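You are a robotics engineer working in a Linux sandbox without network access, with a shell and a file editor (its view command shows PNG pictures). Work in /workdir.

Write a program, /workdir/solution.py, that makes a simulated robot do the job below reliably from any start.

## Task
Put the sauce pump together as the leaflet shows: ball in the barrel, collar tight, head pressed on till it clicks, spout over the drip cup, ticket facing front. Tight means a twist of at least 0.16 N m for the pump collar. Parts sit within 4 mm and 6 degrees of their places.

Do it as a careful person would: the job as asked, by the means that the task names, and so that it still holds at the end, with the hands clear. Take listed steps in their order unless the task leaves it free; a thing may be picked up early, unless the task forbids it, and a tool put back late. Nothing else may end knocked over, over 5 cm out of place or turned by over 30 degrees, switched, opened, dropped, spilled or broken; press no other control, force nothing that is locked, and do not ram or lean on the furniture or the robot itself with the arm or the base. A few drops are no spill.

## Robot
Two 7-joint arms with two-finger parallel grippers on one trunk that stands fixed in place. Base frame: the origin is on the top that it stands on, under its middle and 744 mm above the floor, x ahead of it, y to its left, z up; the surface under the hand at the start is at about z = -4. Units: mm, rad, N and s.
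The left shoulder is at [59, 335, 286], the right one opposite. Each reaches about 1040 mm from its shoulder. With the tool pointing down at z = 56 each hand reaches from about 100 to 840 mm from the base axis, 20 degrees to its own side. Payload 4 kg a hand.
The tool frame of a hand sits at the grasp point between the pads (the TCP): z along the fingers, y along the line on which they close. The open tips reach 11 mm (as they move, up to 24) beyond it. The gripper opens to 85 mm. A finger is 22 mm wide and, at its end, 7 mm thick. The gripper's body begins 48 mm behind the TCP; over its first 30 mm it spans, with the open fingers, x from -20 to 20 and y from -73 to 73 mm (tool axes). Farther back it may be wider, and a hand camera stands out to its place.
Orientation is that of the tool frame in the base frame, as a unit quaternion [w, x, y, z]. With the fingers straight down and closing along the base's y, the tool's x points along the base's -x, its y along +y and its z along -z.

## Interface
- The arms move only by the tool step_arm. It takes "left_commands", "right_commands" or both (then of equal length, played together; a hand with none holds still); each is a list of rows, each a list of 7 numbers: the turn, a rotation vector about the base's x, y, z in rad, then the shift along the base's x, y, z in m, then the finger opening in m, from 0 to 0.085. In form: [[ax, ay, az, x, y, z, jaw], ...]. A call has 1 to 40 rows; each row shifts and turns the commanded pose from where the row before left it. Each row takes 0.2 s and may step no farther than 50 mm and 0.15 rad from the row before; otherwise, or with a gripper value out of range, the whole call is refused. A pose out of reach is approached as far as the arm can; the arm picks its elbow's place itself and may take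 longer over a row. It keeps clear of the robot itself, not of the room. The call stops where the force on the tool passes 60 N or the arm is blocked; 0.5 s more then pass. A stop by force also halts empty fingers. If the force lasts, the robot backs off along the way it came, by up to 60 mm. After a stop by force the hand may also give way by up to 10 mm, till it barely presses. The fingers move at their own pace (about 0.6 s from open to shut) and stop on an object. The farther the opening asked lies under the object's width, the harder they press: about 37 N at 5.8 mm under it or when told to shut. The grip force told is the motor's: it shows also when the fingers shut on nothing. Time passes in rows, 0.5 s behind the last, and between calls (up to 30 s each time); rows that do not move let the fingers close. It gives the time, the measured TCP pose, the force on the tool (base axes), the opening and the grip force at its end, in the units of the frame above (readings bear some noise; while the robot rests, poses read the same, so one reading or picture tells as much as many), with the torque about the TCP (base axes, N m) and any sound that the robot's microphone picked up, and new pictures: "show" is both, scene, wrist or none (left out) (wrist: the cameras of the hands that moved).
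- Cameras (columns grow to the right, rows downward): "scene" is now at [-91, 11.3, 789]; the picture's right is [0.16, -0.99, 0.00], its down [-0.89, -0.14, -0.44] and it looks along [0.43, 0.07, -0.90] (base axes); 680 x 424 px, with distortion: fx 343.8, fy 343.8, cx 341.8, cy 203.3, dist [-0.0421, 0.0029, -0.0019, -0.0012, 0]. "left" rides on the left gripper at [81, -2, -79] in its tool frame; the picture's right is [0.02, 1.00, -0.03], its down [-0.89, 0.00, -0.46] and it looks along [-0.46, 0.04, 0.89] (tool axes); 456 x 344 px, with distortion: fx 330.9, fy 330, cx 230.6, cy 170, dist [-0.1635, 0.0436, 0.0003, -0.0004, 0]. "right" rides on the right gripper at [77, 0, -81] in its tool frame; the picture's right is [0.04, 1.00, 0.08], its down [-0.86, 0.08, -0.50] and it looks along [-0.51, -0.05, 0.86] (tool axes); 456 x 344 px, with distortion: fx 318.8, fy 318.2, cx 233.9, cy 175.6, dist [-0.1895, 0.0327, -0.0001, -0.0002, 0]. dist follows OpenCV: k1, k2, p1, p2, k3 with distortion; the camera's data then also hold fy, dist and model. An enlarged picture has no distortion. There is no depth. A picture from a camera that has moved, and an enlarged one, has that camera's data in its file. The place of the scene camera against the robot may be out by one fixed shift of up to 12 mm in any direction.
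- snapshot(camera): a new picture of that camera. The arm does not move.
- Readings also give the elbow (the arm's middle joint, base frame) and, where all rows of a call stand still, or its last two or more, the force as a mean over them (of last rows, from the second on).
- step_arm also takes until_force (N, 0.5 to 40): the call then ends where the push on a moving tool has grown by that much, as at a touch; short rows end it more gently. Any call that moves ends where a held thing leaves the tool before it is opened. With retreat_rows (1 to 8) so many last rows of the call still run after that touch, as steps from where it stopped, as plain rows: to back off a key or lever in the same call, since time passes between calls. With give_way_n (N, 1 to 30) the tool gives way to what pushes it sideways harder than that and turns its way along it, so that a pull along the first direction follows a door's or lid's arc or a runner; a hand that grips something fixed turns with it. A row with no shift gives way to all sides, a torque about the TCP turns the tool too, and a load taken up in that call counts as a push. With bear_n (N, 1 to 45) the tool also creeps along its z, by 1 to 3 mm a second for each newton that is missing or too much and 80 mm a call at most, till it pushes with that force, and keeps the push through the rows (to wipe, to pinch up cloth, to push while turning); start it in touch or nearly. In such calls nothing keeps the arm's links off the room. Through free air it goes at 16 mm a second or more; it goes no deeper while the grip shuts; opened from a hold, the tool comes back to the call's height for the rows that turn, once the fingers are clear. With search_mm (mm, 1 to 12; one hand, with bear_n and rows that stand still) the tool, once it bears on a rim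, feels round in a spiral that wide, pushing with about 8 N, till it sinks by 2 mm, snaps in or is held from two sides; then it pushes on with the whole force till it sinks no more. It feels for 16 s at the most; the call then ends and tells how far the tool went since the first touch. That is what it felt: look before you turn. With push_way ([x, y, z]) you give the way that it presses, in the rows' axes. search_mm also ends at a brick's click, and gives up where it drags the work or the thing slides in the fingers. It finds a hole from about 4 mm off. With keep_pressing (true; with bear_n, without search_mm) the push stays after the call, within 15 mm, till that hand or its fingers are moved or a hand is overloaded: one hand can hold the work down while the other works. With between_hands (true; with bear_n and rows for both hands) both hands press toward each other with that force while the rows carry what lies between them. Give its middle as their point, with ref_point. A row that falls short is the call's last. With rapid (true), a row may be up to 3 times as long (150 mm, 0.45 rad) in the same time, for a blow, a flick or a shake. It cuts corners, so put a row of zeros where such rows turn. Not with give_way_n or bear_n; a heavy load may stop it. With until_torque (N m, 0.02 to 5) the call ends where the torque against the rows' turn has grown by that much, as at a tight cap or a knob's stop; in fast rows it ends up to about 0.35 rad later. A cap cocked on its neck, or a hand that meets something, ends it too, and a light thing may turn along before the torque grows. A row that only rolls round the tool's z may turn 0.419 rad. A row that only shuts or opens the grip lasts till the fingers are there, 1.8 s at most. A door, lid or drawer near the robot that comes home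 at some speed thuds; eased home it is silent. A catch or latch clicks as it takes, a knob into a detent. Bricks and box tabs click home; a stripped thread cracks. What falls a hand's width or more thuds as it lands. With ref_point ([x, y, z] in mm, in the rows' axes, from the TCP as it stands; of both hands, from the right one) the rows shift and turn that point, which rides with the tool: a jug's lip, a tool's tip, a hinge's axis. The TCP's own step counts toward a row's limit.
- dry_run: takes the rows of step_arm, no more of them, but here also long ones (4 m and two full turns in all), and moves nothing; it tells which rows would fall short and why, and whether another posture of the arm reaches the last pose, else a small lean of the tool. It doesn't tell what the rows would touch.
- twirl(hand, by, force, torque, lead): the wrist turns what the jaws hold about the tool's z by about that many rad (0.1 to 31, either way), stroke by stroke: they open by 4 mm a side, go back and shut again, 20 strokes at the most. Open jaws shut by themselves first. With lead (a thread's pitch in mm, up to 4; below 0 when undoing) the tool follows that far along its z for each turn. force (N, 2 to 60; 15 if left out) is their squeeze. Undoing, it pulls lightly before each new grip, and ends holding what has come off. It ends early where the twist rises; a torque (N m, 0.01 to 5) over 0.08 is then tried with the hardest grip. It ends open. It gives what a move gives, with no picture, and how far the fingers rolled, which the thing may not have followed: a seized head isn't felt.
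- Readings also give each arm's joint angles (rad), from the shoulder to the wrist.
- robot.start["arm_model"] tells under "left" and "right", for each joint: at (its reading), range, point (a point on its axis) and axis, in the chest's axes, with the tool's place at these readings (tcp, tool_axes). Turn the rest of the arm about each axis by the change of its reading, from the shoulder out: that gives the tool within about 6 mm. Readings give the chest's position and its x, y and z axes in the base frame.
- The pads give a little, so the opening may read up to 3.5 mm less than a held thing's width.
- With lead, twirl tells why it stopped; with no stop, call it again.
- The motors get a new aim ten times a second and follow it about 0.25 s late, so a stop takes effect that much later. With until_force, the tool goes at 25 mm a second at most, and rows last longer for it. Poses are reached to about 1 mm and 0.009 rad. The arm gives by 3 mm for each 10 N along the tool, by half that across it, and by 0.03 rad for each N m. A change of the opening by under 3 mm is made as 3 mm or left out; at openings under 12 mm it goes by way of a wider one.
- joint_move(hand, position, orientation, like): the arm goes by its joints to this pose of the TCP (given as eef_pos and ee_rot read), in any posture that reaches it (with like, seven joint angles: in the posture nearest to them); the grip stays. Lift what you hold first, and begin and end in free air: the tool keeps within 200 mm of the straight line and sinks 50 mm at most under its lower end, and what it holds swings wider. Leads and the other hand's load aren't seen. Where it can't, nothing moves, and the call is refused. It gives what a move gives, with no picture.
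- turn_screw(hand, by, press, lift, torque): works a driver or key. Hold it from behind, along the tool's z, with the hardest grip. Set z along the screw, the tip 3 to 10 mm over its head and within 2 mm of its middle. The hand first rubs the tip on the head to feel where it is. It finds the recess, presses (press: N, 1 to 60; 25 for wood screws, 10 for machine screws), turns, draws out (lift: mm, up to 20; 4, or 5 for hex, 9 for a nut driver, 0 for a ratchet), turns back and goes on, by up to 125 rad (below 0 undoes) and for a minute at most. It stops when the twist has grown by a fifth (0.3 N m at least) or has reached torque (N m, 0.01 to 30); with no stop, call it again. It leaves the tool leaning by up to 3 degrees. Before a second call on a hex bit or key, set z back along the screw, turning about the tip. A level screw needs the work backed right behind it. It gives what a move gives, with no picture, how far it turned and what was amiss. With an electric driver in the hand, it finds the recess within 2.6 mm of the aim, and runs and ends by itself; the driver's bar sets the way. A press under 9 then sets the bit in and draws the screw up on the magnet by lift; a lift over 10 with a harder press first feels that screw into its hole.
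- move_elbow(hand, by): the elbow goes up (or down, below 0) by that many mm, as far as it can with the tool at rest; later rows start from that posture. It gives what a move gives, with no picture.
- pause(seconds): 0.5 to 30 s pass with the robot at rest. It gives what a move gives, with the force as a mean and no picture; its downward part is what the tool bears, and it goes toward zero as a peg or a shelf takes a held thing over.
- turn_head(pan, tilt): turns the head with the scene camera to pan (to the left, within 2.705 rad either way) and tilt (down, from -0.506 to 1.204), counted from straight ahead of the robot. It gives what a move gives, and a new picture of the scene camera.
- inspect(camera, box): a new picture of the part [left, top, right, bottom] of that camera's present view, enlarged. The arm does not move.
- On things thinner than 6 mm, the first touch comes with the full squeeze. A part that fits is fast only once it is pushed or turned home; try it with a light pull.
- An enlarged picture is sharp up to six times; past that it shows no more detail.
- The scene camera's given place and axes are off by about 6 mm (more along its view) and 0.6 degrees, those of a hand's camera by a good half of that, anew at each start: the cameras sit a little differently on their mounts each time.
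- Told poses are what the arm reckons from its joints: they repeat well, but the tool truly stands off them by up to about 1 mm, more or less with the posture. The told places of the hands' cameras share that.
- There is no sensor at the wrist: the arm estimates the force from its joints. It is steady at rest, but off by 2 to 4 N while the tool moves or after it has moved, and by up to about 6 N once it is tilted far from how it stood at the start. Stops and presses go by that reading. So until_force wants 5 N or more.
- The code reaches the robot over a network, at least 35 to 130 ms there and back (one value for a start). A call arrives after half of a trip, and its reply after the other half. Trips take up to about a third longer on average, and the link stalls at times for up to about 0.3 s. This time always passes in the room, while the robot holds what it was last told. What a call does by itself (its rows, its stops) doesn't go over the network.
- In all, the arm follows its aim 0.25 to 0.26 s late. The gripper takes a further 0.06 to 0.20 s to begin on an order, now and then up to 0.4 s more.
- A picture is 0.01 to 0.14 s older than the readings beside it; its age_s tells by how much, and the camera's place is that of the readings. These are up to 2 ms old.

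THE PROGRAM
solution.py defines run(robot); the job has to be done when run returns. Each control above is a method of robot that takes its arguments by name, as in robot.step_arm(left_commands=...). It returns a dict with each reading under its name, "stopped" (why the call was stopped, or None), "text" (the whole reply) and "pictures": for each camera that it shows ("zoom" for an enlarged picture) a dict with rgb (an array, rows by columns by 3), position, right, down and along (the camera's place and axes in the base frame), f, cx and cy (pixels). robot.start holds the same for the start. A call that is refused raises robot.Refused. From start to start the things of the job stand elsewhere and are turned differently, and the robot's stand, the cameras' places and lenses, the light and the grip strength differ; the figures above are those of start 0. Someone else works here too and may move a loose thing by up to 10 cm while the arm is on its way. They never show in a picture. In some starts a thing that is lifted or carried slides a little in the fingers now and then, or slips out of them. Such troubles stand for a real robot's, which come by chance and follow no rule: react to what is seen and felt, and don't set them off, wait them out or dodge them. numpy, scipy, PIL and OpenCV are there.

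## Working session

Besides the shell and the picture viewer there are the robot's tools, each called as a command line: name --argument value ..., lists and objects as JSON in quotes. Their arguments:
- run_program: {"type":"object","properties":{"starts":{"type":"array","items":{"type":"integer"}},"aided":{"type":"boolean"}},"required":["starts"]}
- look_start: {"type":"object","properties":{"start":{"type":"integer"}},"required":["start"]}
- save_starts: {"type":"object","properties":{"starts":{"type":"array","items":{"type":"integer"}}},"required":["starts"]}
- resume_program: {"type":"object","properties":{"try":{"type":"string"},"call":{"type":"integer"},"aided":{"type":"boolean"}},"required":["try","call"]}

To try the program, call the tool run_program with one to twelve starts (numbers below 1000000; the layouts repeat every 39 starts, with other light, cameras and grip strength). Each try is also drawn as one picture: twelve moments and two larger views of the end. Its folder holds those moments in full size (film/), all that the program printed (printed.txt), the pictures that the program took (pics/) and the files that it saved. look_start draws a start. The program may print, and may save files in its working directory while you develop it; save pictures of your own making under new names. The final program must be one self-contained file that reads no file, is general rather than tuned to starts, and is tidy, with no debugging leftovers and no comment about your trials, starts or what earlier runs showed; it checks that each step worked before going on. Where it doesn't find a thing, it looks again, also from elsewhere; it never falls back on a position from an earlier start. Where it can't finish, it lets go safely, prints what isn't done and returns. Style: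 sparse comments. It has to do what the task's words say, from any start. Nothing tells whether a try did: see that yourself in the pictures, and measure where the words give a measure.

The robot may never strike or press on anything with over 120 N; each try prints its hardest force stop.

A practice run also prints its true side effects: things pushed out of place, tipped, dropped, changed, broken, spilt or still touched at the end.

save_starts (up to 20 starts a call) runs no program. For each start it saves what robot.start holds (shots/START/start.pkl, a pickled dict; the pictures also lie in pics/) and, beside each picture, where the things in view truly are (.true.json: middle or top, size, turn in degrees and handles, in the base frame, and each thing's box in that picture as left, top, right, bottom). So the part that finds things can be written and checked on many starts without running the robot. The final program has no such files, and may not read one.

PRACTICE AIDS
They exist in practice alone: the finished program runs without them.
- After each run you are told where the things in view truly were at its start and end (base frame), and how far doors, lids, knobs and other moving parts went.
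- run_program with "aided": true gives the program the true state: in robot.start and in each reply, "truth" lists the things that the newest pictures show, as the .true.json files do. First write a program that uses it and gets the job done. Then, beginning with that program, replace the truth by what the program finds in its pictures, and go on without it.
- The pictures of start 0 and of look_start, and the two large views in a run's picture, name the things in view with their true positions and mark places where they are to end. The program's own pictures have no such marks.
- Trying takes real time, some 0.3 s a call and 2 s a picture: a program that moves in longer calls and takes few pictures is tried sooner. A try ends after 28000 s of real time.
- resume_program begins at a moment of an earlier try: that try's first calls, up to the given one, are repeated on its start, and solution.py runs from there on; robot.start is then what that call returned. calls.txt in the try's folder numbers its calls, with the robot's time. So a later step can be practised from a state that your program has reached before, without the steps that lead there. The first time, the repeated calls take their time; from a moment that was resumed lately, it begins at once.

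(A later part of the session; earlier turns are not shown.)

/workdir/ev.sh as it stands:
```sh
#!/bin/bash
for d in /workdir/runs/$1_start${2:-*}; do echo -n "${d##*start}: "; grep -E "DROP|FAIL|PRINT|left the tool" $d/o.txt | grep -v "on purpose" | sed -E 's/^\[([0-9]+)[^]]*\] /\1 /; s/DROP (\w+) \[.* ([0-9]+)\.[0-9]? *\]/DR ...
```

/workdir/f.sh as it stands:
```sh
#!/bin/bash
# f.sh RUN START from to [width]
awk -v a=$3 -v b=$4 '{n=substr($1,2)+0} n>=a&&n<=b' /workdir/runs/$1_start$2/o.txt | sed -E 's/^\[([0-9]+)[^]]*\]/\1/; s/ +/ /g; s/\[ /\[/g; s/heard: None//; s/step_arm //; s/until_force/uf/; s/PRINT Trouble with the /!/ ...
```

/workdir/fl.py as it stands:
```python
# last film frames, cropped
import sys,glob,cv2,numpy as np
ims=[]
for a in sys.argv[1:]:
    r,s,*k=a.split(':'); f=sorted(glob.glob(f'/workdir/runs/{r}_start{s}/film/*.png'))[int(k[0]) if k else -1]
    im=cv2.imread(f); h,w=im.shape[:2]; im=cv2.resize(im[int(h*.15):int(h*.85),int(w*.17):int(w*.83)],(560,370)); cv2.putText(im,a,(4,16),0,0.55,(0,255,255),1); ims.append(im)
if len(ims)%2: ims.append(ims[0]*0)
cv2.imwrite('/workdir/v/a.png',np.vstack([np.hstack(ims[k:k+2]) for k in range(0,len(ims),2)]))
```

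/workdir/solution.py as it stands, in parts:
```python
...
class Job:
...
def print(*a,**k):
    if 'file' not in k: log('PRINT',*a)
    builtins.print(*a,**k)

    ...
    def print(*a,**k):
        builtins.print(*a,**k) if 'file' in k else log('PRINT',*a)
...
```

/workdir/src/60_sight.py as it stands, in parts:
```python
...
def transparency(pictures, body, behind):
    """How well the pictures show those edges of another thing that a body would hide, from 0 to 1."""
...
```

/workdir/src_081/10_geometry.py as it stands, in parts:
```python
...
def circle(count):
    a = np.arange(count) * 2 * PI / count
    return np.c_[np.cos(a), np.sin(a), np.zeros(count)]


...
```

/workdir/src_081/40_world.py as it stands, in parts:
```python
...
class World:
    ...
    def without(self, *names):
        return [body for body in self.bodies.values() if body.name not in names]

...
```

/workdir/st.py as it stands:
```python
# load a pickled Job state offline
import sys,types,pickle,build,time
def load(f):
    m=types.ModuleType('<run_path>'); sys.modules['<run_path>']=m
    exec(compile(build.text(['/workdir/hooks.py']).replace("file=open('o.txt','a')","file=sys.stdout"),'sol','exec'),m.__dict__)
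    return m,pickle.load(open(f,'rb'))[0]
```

resume_program --try "082_start255" --call 354 --aided true

```text
start 255: the program ran to its end; ended at 603 s after 59 calls; force stops 0; side effects: none; picture: runs/083_start255/film.png
truly, at the start (base frame, mm): square sauce pot middle [465.0, 469.0, 50.0], turned 156.0 degrees; sauce pot lid middle [244.0, 372.0, 14.0], turned -97.0 degrees; pump barrel middle [452.0, -38.0, 69.0], turned -67.0 degrees; valve ball middle [380.0, -38.0, 12.0], turned 155.0 degrees; pump spring middle [327.0, -178.0, 17.0], turned 169.0 degrees; pump plunger middle [208.0, 142.0, 33.0], turned -129.0 degrees; drip cup middle [244.0, -76.0, 12.0], turned 146.0 degrees; oyster sauce ticket middle [371.0, 565.0, 27.0], turned 77.0 degrees; pump collar middle [251.0, 50.0, 15.0], turned -142.0 degrees; pump head middle [240.0, -192.0, 13.0], turned -102.0 degrees; leaflet middle [652.0, 217.0, 132.0], turned -97.0 degrees; draining board middle [409.0, -29.0, 22.0], turned -110.0 degrees; ticket rest middle [371.0, 565.0, 7.0], turned -103.0 degrees; tasting cups carton middle [613.0, -294.0, 107.0], turned -97.0 degrees
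truly, at the end (base frame, mm): square sauce pot middle [398.0, 213.0, 55.0], turned 82.0 degrees; sauce pot lid middle [398.0, 213.0, 114.0], turned -8.0 degrees; pump plunger middle [398.0, 213.0, 158.0], turned -36.0 degrees; drip cup middle [244.0, -76.0, 12.0], turned 146.0 degrees; oyster sauce ticket middle [371.0, 565.0, 27.0], turned 77.0 degrees; pump collar middle [398.0, 213.0, 132.0], turned 141.0 degrees; pump head middle [240.0, -192.0, 13.0], turned -102.0 degrees; ticket rest middle [371.0, 565.0, 7.0], turned -103.0 degrees
```

resume_program --try "082_start250" --call 468 --aided true

```text
start 250: the program ran to its end; ended at 1309 s after 550 calls; force stops 0; side effects: none; picture: runs/084_start250/film.png
truly, at the start (base frame, mm): square sauce pot middle [305.0, 122.0, 42.0], turned -56.0 degrees; sauce pot lid middle [-11.0, 137.0, 6.0], turned 69.0 degrees; pump barrel middle [376.0, -289.0, 62.0], turned -131.0 degrees; pump spring middle [92.0, -159.0, 9.0], turned 142.0 degrees; pump plunger middle [286.0, -133.0, 31.0], turned 57.0 degrees; drip cup middle [155.0, -274.0, 5.0], turned -99.0 degrees; oyster sauce ticket middle [243.0, 287.0, 20.0], turned 48.0 degrees; pump collar middle [154.0, -375.0, 7.0], turned -6.0 degrees; pump head middle [251.0, -462.0, 5.0], turned -79.0 degrees; leaflet middle [559.0, -15.0, 119.0], turned -99.0 degrees; tasting cups carton middle [498.0, -541.0, 92.0], turned -119.0 degrees; draining board middle [326.0, -342.0, 14.0], turned -82.0 degrees
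truly, at the end (base frame, mm): square sauce pot middle [303.0, -57.0, 48.0], turned -6.0 degrees; sauce pot lid middle [302.0, -57.0, 106.0], turned 84.0 degrees; pump plunger middle [302.0, -57.0, 150.0], turned 52.0 degrees; drip cup middle [141.0, -278.0, 5.0], turned -89.0 degrees; oyster sauce ticket middle [243.0, 287.0, 20.0], turned 48.0 degrees; pump collar middle [302.0, -57.0, 124.0], turned -70.0 degrees; pump head middle [262.0, -54.0, 187.0], turned -94.0 degrees; tasting cups carton middle [498.0, -541.0, 92.0], turned -119.0 degrees; child shirts carton middle [521.0, 742.0, 90.0], turned -96.0 degrees; draining board middle [326.0, -342.0, 14.0], turned -82.0 degrees
```

```bash
cd /workdir && ./f.sh 083 255 350 420 140 | grep -vE "tilt 17|DRY" | head -20; ./ev.sh 084 250; grep -E "\] m[0-9]+ cup 0\.[2-9]" runs/084_start250/o.txt | cut -c1-150 | head; python3 fl.py 084:250
```

```text
353 STEP collar
356 m2 collar 0.49 s0.47/0.70@0.7 l0.44/0.69@0.8 r0.63/0.74@0.7 at [397. 215.6 138.5] tilt 0.5 err [-1. 0.6 0.5]
356 m3 collar 0.49 s0.47/0.70@0.7 l0.44/0.69@0.8 r0.63/0.74@0.7 at [397. 215.6 138.5] tilt 0.5 err [-1. 0.6 0.5]
356 miss collar 3.5 5.7 0.5
360 left {'uf': 8.0} pos [397.5, 217.0, 160.4] F [0.8, -2.4, 3.1] open 65.9 stop: 
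361 twirl left {'hand': 'left', 'by': 24, 'force': 25, 'torque': 0.4, 'lead': 4} pos [397.0, 217.4, 162.9] F [0.4, -1.9, 0.5] open 74.2 stop
365 m4 lid 0.71 s0.94/0.94@0.3 l0.74/0.77@0.5 r0.67/0.73@0.4 at [396.7 218.6 109.8] tilt 0.2 err [-0.3 0.6 -10.2]
374 m5 lid 0.72 s0.83/0.85@0.5 l0.71/0.76@0.4 r0.67/0.74@0.4 at [396.3 218.3 110. ] tilt 0.1 err [-0.7 0.3 -10. ]
374 plan collar 0.4r left cost 2.8 grip 0.5 tilt 0 roll -0.0
378 left {'uf': 8.0} pos [396.7, 217.8, 161.3] F [-0.3, 0.3, 1.1] open 64.4 stop: 
381 left {'uf': 6.0} pos [399.2, 212.1, 160.0] F [0.1, -0.6, 0.6] open 50.0 TOUCH 
382 left {'bear_n': 10.0, 'search_mm': 3, 'push_way': [0, 0, -1]} pos [396.5, 215.1, 152.4] F [-1.4, -2.7, 8.1] open 50.0 stop: 
392 m6 lid 0.72 s0.83/0.86@0.5 l0.71/0.79@0.4 r0.64/0.74@0.4 at [395.7 214.5 104.2] tilt 0.1 err [-0.3 -0.5 -9.8]
395 m8 collar 0.52 s0.52/0.84@0.9 l0.45/0.68@0.8 r0.56/0.71@0.9 at [394.6 214.4 133.5] tilt 0.3 err [-1.4 -0.6 1.5]
395 m9 collar 0.52 s0.52/0.84@0.9 l0.45/0.68@0.8 r0.56/0.71@0.9 at [394.6 214.4 133.5] tilt 0.3 err [-1.4 -0.6 1.5]
395 miss collar 1.2 0.7 0.3
399 left {'uf': 8.0} pos [394.4, 214.1, 155.4] F [-0.3, -1.3, 2.1] open 65.9 stop: 
400 twirl left {'hand': 'left', 'by': 24, 'force': 25, 'torque': 0.4, 'lead': 4} pos [394.3, 214.4, 155.7] F [0.1, -0.8, 1.8] open 73.1 stop
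404 m10 lid 0.75 s0.81/0.83@0.5 l0.76/0.79@0.5 r0.69/0.75@0.4 at [397.2 213.1 103.7] tilt 0.2 err [-0.8 0.1 -10.3]
407 m12 collar 0.54 s0.55/0.80@0.7 l0.47/0.87@0.8 r0.57/0.70@0.9 at [397. 213.1 133.3] tilt 0.3 err [-1. 0.1 1.3]
250: 2x 630 collar is nowhere to be seen.|895 FAIL collar|
```

View /workdir/v/a.png

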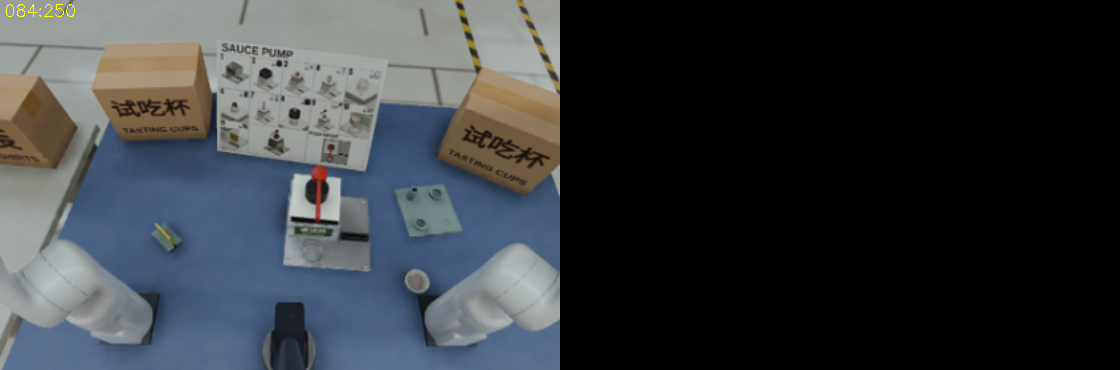

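```bash
cd /workdir && echo "082_start250/state_468.pkl:cup" > resume.txt
```

```text
(no output)
```

resume_program --try "082_start250" --call 468 --aided true

```text
start 250: the program ran to its end; ended at 719 s after 95 calls; force stops 0; side effects: none; picture: runs/085_start250/film.png
truly, at the start (base frame, mm): square sauce pot middle [305.0, 122.0, 42.0], turned -56.0 degrees; sauce pot lid middle [-11.0, 137.0, 6.0], turned 69.0 degrees; pump barrel middle [376.0, -289.0, 62.0], turned -131.0 degrees; pump spring middle [92.0, -159.0, 9.0], turned 142.0 degrees; pump plunger middle [286.0, -133.0, 31.0], turned 57.0 degrees; drip cup middle [155.0, -274.0, 5.0], turned -99.0 degrees; oyster sauce ticket middle [243.0, 287.0, 20.0], turned 48.0 degrees; pump collar middle [154.0, -375.0, 7.0], turned -6.0 degrees; pump head middle [251.0, -462.0, 5.0], turned -79.0 degrees; leaflet middle [559.0, -15.0, 119.0], turned -99.0 degrees; tasting cups carton middle [498.0, -541.0, 92.0], turned -119.0 degrees; draining board middle [326.0, -342.0, 14.0], turned -82.0 degrees
truly, at the end (base frame, mm): square sauce pot middle [303.0, -57.0, 48.0], turned -6.0 degrees; sauce pot lid middle [302.0, -57.0, 106.0], turned 84.0 degrees; pump plunger middle [302.0, -57.0, 150.0], turned 52.0 degrees; drip cup middle [210.0, -50.0, 11.0], turned 98.0 degrees; oyster sauce ticket middle [243.0, 287.0, 20.0], turned 48.0 degrees; pump collar middle [302.0, -57.0, 124.0], turned -70.0 degrees; pump head middle [262.0, -54.0, 187.0], turned -94.0 degrees; tasting cups carton middle [498.0, -541.0, 92.0], turned -119.0 degrees; child shirts carton middle [521.0, 742.0, 90.0], turned -96.0 degrees; draining board middle [326.0, -342.0, 14.0],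 turned -82.0 degrees
```

```bash
cd /workdir && ./f.sh 085 250 460 900 140 | grep -vE "DRY" | head -30
```

```text
468 STEP cup
469 m1 cup 0.71 s0.71/0.71@1.0 at [203.9 -48.7 10.6] tilt 1.3 err [48.9 225.3 -25.4]
493 m2 cup 0.77 s0.85/0.87@1.0 l0.69/0.81@1.0 r0.79/0.86@1.0 at [136.1 -257.5 5.9] tilt 0.1 err [0.1 0.5 0.9]
496 m3 cup 0.16 s0.59/0.59@0.8 l0.02/0.02@0.8 r0.22/0.23@0.8 at [206. -49.1 8.8] tilt 2.5 err [70. 208.9 3.8]
496 miss cup 220.5 -4.9 0.1
497 plan cup 15.9r left cost 15.8 grip 5.7 tilt 36 roll 1.6
505 m4 cup 0.01 s0.00/0.06@0.7 l0.00/0.11@1.0 r-0.00/-0.00@0.9 at [137.1 -262.6 6.1] tilt 0.9 err [-16.9 48.4 1.1]
513 m5 cup 0.00 s0.00/0.00@0.4 l0.00/0.04@1.0 r0.00/0.01@1.0 at [138.4 -262.8 6. ] tilt 0.8 err [-15.6 48.2 1. ]
531 m6 cup 0.76 s0.86/0.87@1.0 l0.63/0.76@1.0 r0.84/0.86@1.0 at [154.7 -310.1 5.9] tilt 0.1 err [0.7 0.9 0.9]
534 m7 cup 0.19 s0.61/0.61@0.9 l0.05/0.05@0.8 r0.22/0.24@0.8 at [206.1 -48.4 8.3] tilt 2.7 err [52.1 262.6 3.3]
534 plan cup 12.9r left cost 16.1 grip 5.7 tilt 36 roll 1.3
541 m8 cup 0.83 s0.82/0.84@0.7 l0.82/0.87@1.0 r0.83/0.85@0.8 at [154.9 -310.3 6.2] tilt 0.1 err [0.9 0.7 1.2]
543 left {'uf': 8.0} pos [159.8, -309.9, 29.3] F [1.3, 1.6, 1.2] open 65.2 stop: 
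551 m9 cup 0.62 l0.59/0.68@1.0 r0.55/0.70@0.5 at [209.1 -49.6 25.2] tilt 0.5 err [-0.9 -0.6 2.2]
551 slide [0.5 -0.4 0.3] [-0. -0.4 0. ]
553 left {'uf': 6.0} pos [204.4, -52.3, 35.0] F [-0.6, -0.4, -0.7] open 50.0 TOUCH 
557 m10 cup 0.54 l0.59/0.69@0.9 r0.45/0.76@0.7 at [210.4 -50.2 11. ] tilt 0.3 err [0.4 -0.2 0. ]
557 miss cup 1.7 0.1 0.3
562 END maxrss 303 cpu 38
```

```bash
cd /workdir && rm -f resume.txt && echo '{"pot":0.2,"lid":0.4,"barrel":0.4,"ball":0.2,"spring":0.5,"plunger":0.4,"collar":0.6,"head":0.6,"cup":0.9,"ticket":0.6}' > drop.json && rm -rf src_086 && cp -r src src_086
du -sh runs; df -h . | tail -1
```

```text
33G	runs
/dev/vda        252G   34G   48G  42% /
```

run_program --starts '[234,235,237,238,240,241,258,259]' --aided true

```text
start 234: the simulator could not run this start; take another

start 235: the simulator could not run this start; take another

start 237: the simulator could not run this start; take another

start 238: the simulator could not run this start; take another

start 240: the simulator could not run this start; take another

start 241: the simulator could not run this start; take another

start 258: the simulator could not run this start; take another

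start 259: the simulator could not run this start; take another
```

```bash
cd /workdir; ls runs | tail -10; ls -la runs/086* 2>/dev/null | head -20; tail -n 2 runs/086*/o.txt 2>/dev/null | cut -c1-150; free -g | head -2; python3 -c "import runpy; print('run' in runpy.run_path('solution.py'))"
```

```text
084_start250
085_start250
086_start234
086_start235
086_start237
086_start238
086_start240
086_start241
086_start258
086_start259
runs/086_start234:
total 137924
drwxr-xr-x   5 agent agent    4096 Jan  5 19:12 .
drwxr-xr-x 222 agent agent   12288 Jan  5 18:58 ..
drwxr-xr-x   2 agent agent   32768 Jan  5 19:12 .link
-rw-r--r--   1 agent agent 3243157 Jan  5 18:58 cal.pkl
drwxr-xr-x   2 agent agent    4096 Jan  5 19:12 m
-rw-r--r--   1 agent agent   13847 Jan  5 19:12 o.txt
drwxr-xr-x   2 agent agent   20480 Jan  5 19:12 pics
-rw-r--r--   1 agent agent       0 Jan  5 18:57 printed.txt
-rw-r--r--   1 agent agent  132005 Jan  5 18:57 solution.py
-rw-r--r--   1 agent agent 4723687 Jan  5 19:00 state_106.pkl
-rw-r--r--   1 agent agent 4736295 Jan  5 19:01 state_134.pkl
-rw-r--r--   1 agent agent 4736786 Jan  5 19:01 state_137.pkl
-rw-r--r--   1 agent agent 4868976 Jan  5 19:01 state_170.pkl
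-rw-r--r--   1 agent agent 4868027 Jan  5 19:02 state_173.pkl
-rw-r--r--   1 agent agent 4958077 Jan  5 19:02 state_200.pkl
-rw-r--r--   1 agent agent 4956100 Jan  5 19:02 state_203.pkl
-rw-r--r--   1 agent agent 4959157 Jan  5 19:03 state_229.pkl
-rw-r--r--   1 agent agent 5011291 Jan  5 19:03 state_234.pkl
==> runs/086_start234/o.txt <==
[483 527s 851r] miss ticket 0.3 0.0 0.3
[487 537s 858r] END maxrss 329 cpu 163

==> runs/086_start235/o.txt <==
[515 514s 823r] slide [-0.7 -0.2 -0.1] [0. 0. 0.]
[517 517s 825r]   step_arm left {'until_force': 6.0} pos [345.7, 33.1, 171.1] F [1.4, -0.2, 0.2] open 14.1 stop:  heard: None

==> runs/086_start237/o.txt <==
[530 544s 826r] miss collar 0.6 9.8 0.2
[535 551s 831r]   step_arm left {'until_force': 8.0} pos [291.8, 166.1, 163.5] F [-1.5, -1.0, 0.5] open 65.5 stop:  heard: None

==> runs/086_start238/o.txt <==
[507 528s 823r] m59 spring 0.07 s0.01/0.01@0.7 l0.04/0.07@0.3 r0.11/0.28@0.9 at [ 353.5 -351.6    9.9] tilt 91.5 err [-136.5 -157.6   -3.1]
[510 528s 851r] settle s3 20cpu 3

==> runs/086_start240/o.txt <==
[454 520s 830r] m61 spring 0.48 l0.59/0.71@0.9 r0.30/0.36@0.8 at [400.1 114.9 164.4] tilt 4.2 err [4.1 2.9 5.4]
[454 520s 830r] slide [1.  0.8 7. ] [-0.2  3.7 -0.9]

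==> runs/086_start241/o.txt <==
[394 480s 851r] m46 spring 0.12 s0.04/0.12@1.0 l0.01/0.07@1.0 r0.50/0.57@1.0 at [272.5 132.5 113.9] tilt 173.4 err [-168.5  291.5  110.9]
[402 517s 860r] m47 spring 0.15 l0.12/0.27@1.0 at [ 455.1 -156.5    3. ] tilt 89.9 err [14.1  2.5  0. ]

==> runs/086_start258/o.txt <==
[522 575s 855r] plan spring 0.1r left cost 1.3 grip 0.4 tilt 1 roll 0.6
[524 580s 859r] JOINT left [-0.644, 0.333, -0.969, 1.248, 0.276, 1.696, 1.297]

==> runs/086_start259/o.txt <==
[426 438s 824r] m61 barrel 0.00 s0.01/0.02@1.0 l0.00/0.12@0.9 r0.25/0.25@0.2 at [ 376.4 -240.2  130.2] tilt 85.8 err [  1.4  23.8 108.2]
[429 438s 846r] settle s6 20cpu 3
               total        used        free      shared  buff/cache   available
Mem:               3           0           2           0           1           3
True
```

```bash
cd /workdir && ps aux --sort=-rss | head -4 | cut -c1-150; ./ev.sh 086; for d in runs/0[0-5]*_start* runs/06[0-6]_start*; do rm -rf $d/m $d/pics $d/state_*.pkl; done; du -sh runs; ./f.sh 086 240 425 460 140 | tail -14
```

```text
USER       PID %CPU %MEM    VSZ   RSS TTY      STAT START   TIME COMMAND
root         1  0.4  0.3  67372 15108 ?        S<Ll Jan04   6:57 /process_api --firecracker-init --addr 0.0.0.0:2024 --max-ws-buffer-size 32768 --bloc
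agent    21678  0.0  0.1   7112  4192 ?        R    19:12   0:00 ps aux --sort=-rss
234: 279 DROP plunger z225|4x 323 no hand can get at plunger.|344 FAIL plunger|401 DROP ticket z183|
235: 125 DROP pot z222|2x 195 no clear way for right hand.|390 DROP lid z158|
237: 126 DROP pot z235|195 no clear way for right hand.|404 DROP collar z276|
238: 234 DROP lid z151|289 DROP barrel z292|359  SLIP|359 it slipped out of fingers.|
240: 182 DROP barrel z179|287 DROP spring z106|394 spring has turned in fingers.|425 spring does not go in.|
241: 253 DROP spring z220|
258: 131 DROP pot z220|270 DROP lid z180|345 DROP barrel z302|453 DROP ball z206|
259: 180 DROP lid z188|309 DROP barrel z316|
14G	runs
425 !spring: the spring does not go in.
426 plan spring 0.1r right cost 4.6 grip 1.5 tilt 12 roll 0.6
429 left {'uf': 6.0} pos [225.3, 214.8, 29.1] F [-1.4, -2.0, 0.2] open 21.1 stop: 
434 m59 spring 0.32 s0.13/0.22@1.0 l0.59/0.73@1.0 r0.29/0.44@1.0 at [222. 233.2 7.2] tilt 71.5 err [2. -3.8 3.2]
434 miss spring 198.1 -105.9 71.5
439 plan spring 0.2r left cost 4.9 grip 3.3 tilt 24 roll -0.4
446 m60 spring 0.37 s0.13/0.24@0.4 l0.46/0.65@1.0 r0.30/0.45@1.0 at [223.3 229.5 7. ] tilt 71.8 err [3.3 -7.5 3. ]
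448 left {'uf': 8.0} pos [229.7, 205.9, 24.3] F [-0.5, -2.6, 1.0] open 35.5 stop: 
454 m61 spring 0.48 l0.59/0.71@0.9 r0.30/0.36@0.8 at [400.1 114.9 164.4] tilt 4.2 err [4.1 2.9 5.4]
454 slide [1. 0.8 7. ] [-0.2 3.7 -0.9]
```

```bash
cd /workdir && ./f.sh 086 234 305 346 140 | tail -8;  ./f.sh 086 240 345 425 130 | grep -vE "spring -?0\.[01]|settle" | tail -22; ls runs/086_start234/state_3*; cat > t50.py <<'EOF'
import st,sys,cv2,numpy as np
m,j=st.load(sys.argv[1]); b=j.world[sys.argv[2]]
im=np.full((440,440,3),255,np.uint8)
for o in sorted(j.world.without()+j.rig.fixtures,key=lambda o:o is b):
    for p in o.cloud:
        q=(p-b.middle)*0.9; cv2.circle(im,(int(220-q[1]),int(220-q[0])),1,(0,0,255) if o is b else (int(np.clip(200-p[2],0,255)),int(np.clip(200-2*p[2],0,255)),0),-1)
cv2.imwrite('v/a.png',im)
EOF
python3 t50.py runs/086_start234/state_323.pkl plunger
```

```text
341 plan plunger 6.6r NONE
341 plan plunger 5.4r NONE
344 m41 plunger 0.50 s0.40/0.56@0.7 l0.58/0.73@0.9 r0.46/0.58@1.0 at [413.6 85.8 8.1] tilt 90.1 err [-0.4 -0.2 1.1]
344 plan plunger 1.2r left cost 12.2 grip 3.3 tilt 12 roll 0.9
344 !plunger: no hand can get at the plunger.
344 FAIL plunger the plunger could not be put in its place
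344 STEP cup
344 miss cup 254.0 -5.2 0.1
381 plan spring 0.3r left cost 12.4 grip 7.5 tilt 36 roll -0.9
386 m53 spring 0.40 s0.18/0.31@0.7 l0.51/0.73@1.0 at [438.7 350.8 3. ] tilt 89.8 err [-0.3 2.8 -1. ]
388 left {'uf': 8.0} pos [447.6, 324.9, 20.8] F [-1.3, -2.8, 0.8] open 34.8 stop: 
394 m54 spring 0.62 l0.81/0.89@1.0 r0.16/0.18@0.6 at [403.8 112.7 171.2] tilt 14.4 err [3.8 1.7 0.2]
394 slide [7.1 0.3 5.2] [-0. 14. 0.4]
394 !spring: the spring has turned in the fingers.
400 m55 spring 0.63 s0.00/0.00@0.0 l0.74/0.89@1.0 r0.30/0.36@0.6 at [399.8 111. 170.6] tilt 0.1 err [3.8 2. 0.6]
400 slide [1. 0.2 -1.1] [-0.1 -0.1 -0.3]
402 left {'uf': 6.0} pos [386.4, 106.3, 185.7] F [-1.9, 0.1, -0.8] open 22.1 TOUCH 
407 m56 spring 0.62 s0.00/0.00@0.0 l0.74/0.89@1.0 r0.25/0.33@0.6 at [400. 112. 168.7] tilt 0.9 err [5. 2. -0.3]
407 slide [0. -0.4 0.5] [0.2 0.2 0.6]
409 left {'uf': 6.0} pos [386.9, 106.9, 185.1] F [-1.6, 2.0, 0.0] open 21.6 TOUCH 
410 left {'bear_n': 10.0, 'search_mm': 3, 'push_way': [0, 0, -1]} pos [389.0, 111.9, 175.9] F [-1.7, 0.3, -0.3] open 21.6 stop: st
411 left {'uf': 6.0} pos [389.1, 111.9, 175.9] F [-1.7, 0.7, -0.4] open 21.6 TOUCH 
416 m57 spring 0.57 s0.00/0.00@0.0 l0.73/0.84@1.0 r0.17/0.23@0.6 at [400.6 112.1 169.1] tilt 3.7 err [6.6 2.1 -0.9]
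416 slide [1.3 -0.8 0.1] [0.5 3.1 1.5]
420 m58 spring 0.48 s0.00/0.00@0.0 l0.60/0.70@1.0 r0.18/0.28@0.6 at [396.2 113.3 168.5] tilt 2.0 err [7.2 2.3 -1.5]
420 slide [1.6 -0.2 0.4] [0.4 1.6 1.4]
422 left {'uf': 6.0} pos [381.8, 109.5, 185.6] F [-1.0, 0.5, 0.5] open 21.6 TOUCH 
423 left {'bear_n': 14.0, 'search_mm': 3, 'push_way': [0, 0, -1]} pos [380.4, 108.6, 184.6] F [4.2, 2.9, 9.0] open 21.1 stop: 
424 left {'uf': 6.0} pos [380.9, 109.1, 184.1] F [-1.4, 0.6, -0.1] open 21.1 TOUCH 
425 !spring: the spring does not go in.
runs/086_start234/state_323.pkl
runs/086_start234/state_330.pkl
runs/086_start234/state_337.pkl
runs/086_start234/state_344.pkl
runs/086_start234/state_374.pkl
runs/086_start234/state_377.pkl
```

View /workdir/v/a.png

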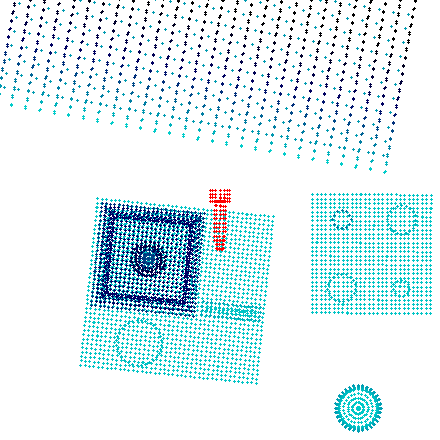

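```bash
cd /workdir && ls && ls src && wc -l src/* && python3 lint.py | tail -20; cat build.py
```

```text
__pycache__
a.txt
ap.sh
b.txt
ba.py
ba0.pkl
ba2.py
build.py
col.pkl
cont.pkl
dev.py
drop.full
drop.json
drop.off
drop.stress
ds.py
ed.py
ev.sh
f.sh
faces.pkl
fl.py
hooks.py
jd.py
lint.py
mont.py
mv.py
neg.py
o.sh
ov.py
p_find.py
p_survey.py
pc.py
pics
potlist.txt
probe2.py
probe_lib.py
pv.py
r.sh
resume.off
rm.py
runs
sh.py
shots
sm.sh
solution.py
src
src_039
src_062
src_067
src_074
src_081
src_086
st.py
start0
t1.py
t10.py
t11.py
t12.py
t13.py
t14.py
t15.py
t16.py
t16b.py
t17.py
t18.py
t19.py
t2.py
t20.py
t21.py
t22.py
t23.py
t24.py
t25.py
t26.py
t27.py
t28.py
t29.py
t3.py
t30.py
t31.py
t32.py
t33.py
t34.py
t35.py
t36.py
t37.py
t38.py
t39.py
t4.py
t40.py
t41.py
t42.py
t43.py
t44.py
t45.py
t46.py
t47.py
t48.py
t49.py
t5.py
t50.py
t6.py
t7.py
t8.py
t9.py
truth.py
tw.py
tx.sh
v
10_geometry.py
20_models.py
30_vision.py
40_world.py
50_robot.py
55_motion.py
60_sight.py
70_plan.py
80_task.py
   390 src/10_geometry.py
   136 src/20_models.py
   374 src/30_vision.py
   203 src/40_world.py
   254 src/50_robot.py
   171 src/55_motion.py
   337 src/60_sight.py
   113 src/70_plan.py
   500 src/80_task.py
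  2478 total
ARITY 2033 set()
ARITY 2477 ', '.join((part for part in PARTS if part not in job.done))
UNDEF top self
unused []
stored only set()
self attrs unknown {'part', 'ALOFT', 'CLEAR', 'parent', 'ROOM', 'SURE', 'WAYS', 'LIKELY', 'place', 'catch'}
lines 2478 longest 127
import glob,sys
def text(extra=()):
    return ''.join(open(f).read() for f in sorted(glob.glob('/workdir/src/[0-9]*.py')))+''.join('\n'+open(f).read() for f in extra)
if __name__=='__main__':
    open('/workdir/solution.py','w').write(text(sys.argv[1:]))
```

```bash
cd /workdir && rm -f drop.json resume.txt && python3 build.py hooks.py && cat hooks.py | head -80 && df -h /workdir | tail -1 && free -m && du -sh runs
```

```text
import pickle,time,os,traceback
np.set_printoptions(precision=1,suppress=True,linewidth=170)
NM={'square sauce pot':'pot','sauce pot lid':'lid','pump barrel':'barrel','valve ball':'ball','pump spring':'spring','pump plunger':'plunger','drip cup':'cup','oyster sauce ticket':'ticket','pump collar':'collar','pump head':'head','ticket rest':'rest','draining board':'board','leaflet':'leaflet'}
_H=dict(t0=time.time(),t=0,calls=0,n=0,truth={})
def log(*a): print(f"[{_H['calls']} {_H['t']:.0f}s {time.time()-_H['t0']:.0f}r]",*a,file=open('o.txt','a'))
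_call=Rig.call
def _c(self,name,**k):
    try: r=_call(self,name,**k)
    except Trouble as t: log('REFUSED',t); raise
    if name=='joint_move': log('JOINT',k['hand'],r[k['hand']+'_joint angles'])
    _H['calls']+=1; _H['t']=r.get('t',_H['t']); _H['rig']=self
    t=r.get('truth',[]); t=t['things'] if isinstance(t,dict) else t
    for x in t:
        if x['name'] in NM: _H['truth'][NM[x['name']]]=x
    o={a:b for a,b in k.items() if 'commands' not in a}
    if name=='dry_run' and 'every row is in reach' not in r['text']: log('DRY',r['text'][:400].replace('\n',' '))
    if name in('step_arm','twirl') and (r.get('stopped') or r.get('heard') or o):
        s='left' if 'left_commands' in k or k.get('hand')=='left' else 'right'
        log(' ',name,s,o,'pos',r[s+'_eef_pos'],'F',r[s+'_force'],'open',r[s+'_opening'],'stop:',(r.get('stopped') or '')[:70],'heard:',r.get('heard'))
    print(_H['calls'],name,o,r['text'] if name!='inspect' else '',file=open('texts.txt','a'))
    return r
Rig.call=_c
def _overlay(pic,bodies,text=''):
    im=cv2.cvtColor(np.clip(pic.image,0,255).astype(np.uint8),cv2.COLOR_RGB2BGR)
    for b in bodies:
        if pic.shows(b):
            for p in pic.outline(b)[1]: cv2.circle(im,tuple(np.round(p*16).astype(int).tolist()),10,(0,255,0),-1,cv2.LINE_AA,4)
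    k=344/im.shape[0]; im=cv2.resize(im,(int(im.shape[1]*k),344),interpolation=cv2.INTER_AREA); w=im.shape[1]; im=im[:,max(w//2-228,0):w//2+228].copy()
    cv2.putText(im,text,(2,14),0,0.5,(0,0,0),3);cv2.putText(im,text,(2,14),0,0.5,(0,255,255),1)
    return im
def _dump(f,pictures,bodies):
    B=lambda b:(b.name,b.at,b.scale)
    pickle.dump(([dict({k:v for k,v in p.__dict__.items() if k not in('_fields','_paints','rules','robot')},image=cv2.imencode('.png',p.image.astype(np.uint8))[1],lens=(p.lens.name,p.lens.fix),screens=[B(b) for b in p.screens]) for p in pictures],[B(b) for b in bodies],{k:v for k,v in _H['rig'].readings.items() if k not in('pictures','arm_model')}),open(f,'wb'))
_fit=fit
def fit(pictures,estimates,*a,**k):
    if k.get('lenses') and not os.path.exists('cal.pkl'): _dump('cal.pkl',pictures,[e.body for e in estimates])
    return _fit(pictures,estimates,*a,**k)
_plan=plan_transfer
def plan_transfer(mover,body,seat):
    t=time.time(); p=_plan(mover,body,seat)
    log('plan',body.name,f'{time.time()-t:.1f}r',*((p.arm.side,f'cost {p.cost:.1f} grip {p.grip.cost:.1f} tilt {np.degrees(np.arccos(min(1,-p.pick[2,2]))):.0f} roll {p.arm.posture(p.pick)[3]:.1f}') if p else ('NONE',)))
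    return p
_agree=agreement
def agreement(pictures,body,*a):
    s=_agree(pictures,body,*a)
    if sys._getframe(1).f_code.co_name=='fitted': return s
    _=0; _H['n']+=1; t=_H['truth'].get(body.name); os.makedirs('m',exist_ok=True)
    d=[f'{p.lens.name[0]}{p.score(body,0.5,True):.2f}/{p.score(body,0.5):.2f}@{p.share_seen(body):.1f}' for p in pictures]
    c=(body.cloud.min(0)+body.cloud.max(0))/2
    log(f"m{_H['n']} {body.name} {s:.2f}",*d,'at',c,f'tilt {np.degrees(np.arccos(min(body.axis[2],1))):.1f}',*(('err',c-t['centre']) if t else ()))
    if pictures:
        cv2.imwrite(f"m/{_H['n']}.jpg",np.hstack([_overlay(p,[b for b in p.screens if p.subjects and b.name in p.subjects],f"{_H['n']} {body.name} {x}") for p,x in zip(pictures,d)]))
        _dump(f"m/{_H['n']}.pkl",pictures,[body])
    return s
import sys,types,glob
def _reg():
    m=types.ModuleType(Job.__module__); m.__dict__.update(Job.prepare.__globals__); sys.modules[Job.__module__]=m
Picture.__getstate__=lambda s:dict({k:v for k,v in s.__dict__.items() if k!='rules'},_fields={},_paints={},image=cv2.imencode('.png',s.image.astype(np.uint8))[1])
Picture.__setstate__=lambda s,d:s.__dict__.update(d,_fields={},_paints={},image=cv2.imdecode(d['image'],1))
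def _cp(s):
    c=Picture.__new__(Picture); c.__dict__.update(s.__dict__); return c
Picture.__copy__=_cp
Rig.__getstate__=lambda s:dict(s.__dict__,robot=None,readings={k:v for k,v in s.readings.items() if k!='pictures'})
_STOP=open('/workdir/stop.txt').read().split() if os.path.exists('/workdir/stop.txt') else []
_install=Job.install
def _i(self,step):
    _reg(); log('STEP',step.part)
    if step.part in _STOP: raise Trouble('STOP')
    if not os.path.exists(f'state_{step.part}.pkl'): pickle.dump((self,_H['calls']),open(f'state_{step.part}.pkl','wb'))
    return _install(self,step)
Job.install=_i
_init=Job.__init__; _prepare=Job.prepare
_RESUME=open('/workdir/resume.txt').read().strip() if os.path.exists('/workdir/resume.txt') else ''
def _in(self,robot):
    if _RESUME and robot.start.get('t',1)>0:
        _reg(); j,_H['calls'],_H['only']=min(((*pickle.load(open('/workdir/runs/'+f.split(':')[0],'rb')),f.split(':')[1:]) for f in _RESUME.split()),key=lambda x:abs(x[0].rig.readings['t']-robot.start['t'])+sum(norm(a.reading('eef_pos')-robot.start.get(a.side+'_eef_pos',0)) for a in x[0].rig.arms if a.side+'_eef_pos' in robot.start))
        for s in STEPS:
            if s.part in j.done and s.part in ('barrel','plunger','collar') and s.part in j.world.bodies: j.world.join('lid',s.part,pose(s.place))
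        self.__dict__.update(j.__dict__); self.rig.robot=robot; self.rig.bumps=0; self.rig.clicked=False; self.resumed=True; self.mover.bad_holds=[]; self.corrections=0
        for l in self.rig.lenses: l.casts=[c for c in l.casts if len(c)==3]
/dev/vda        252G   16G   66G  20% /
               total        used        free      shared  buff/cache   available
Mem:            3984         438        3380          13         461        3546
Swap:              0           0           0
14G	runs
```

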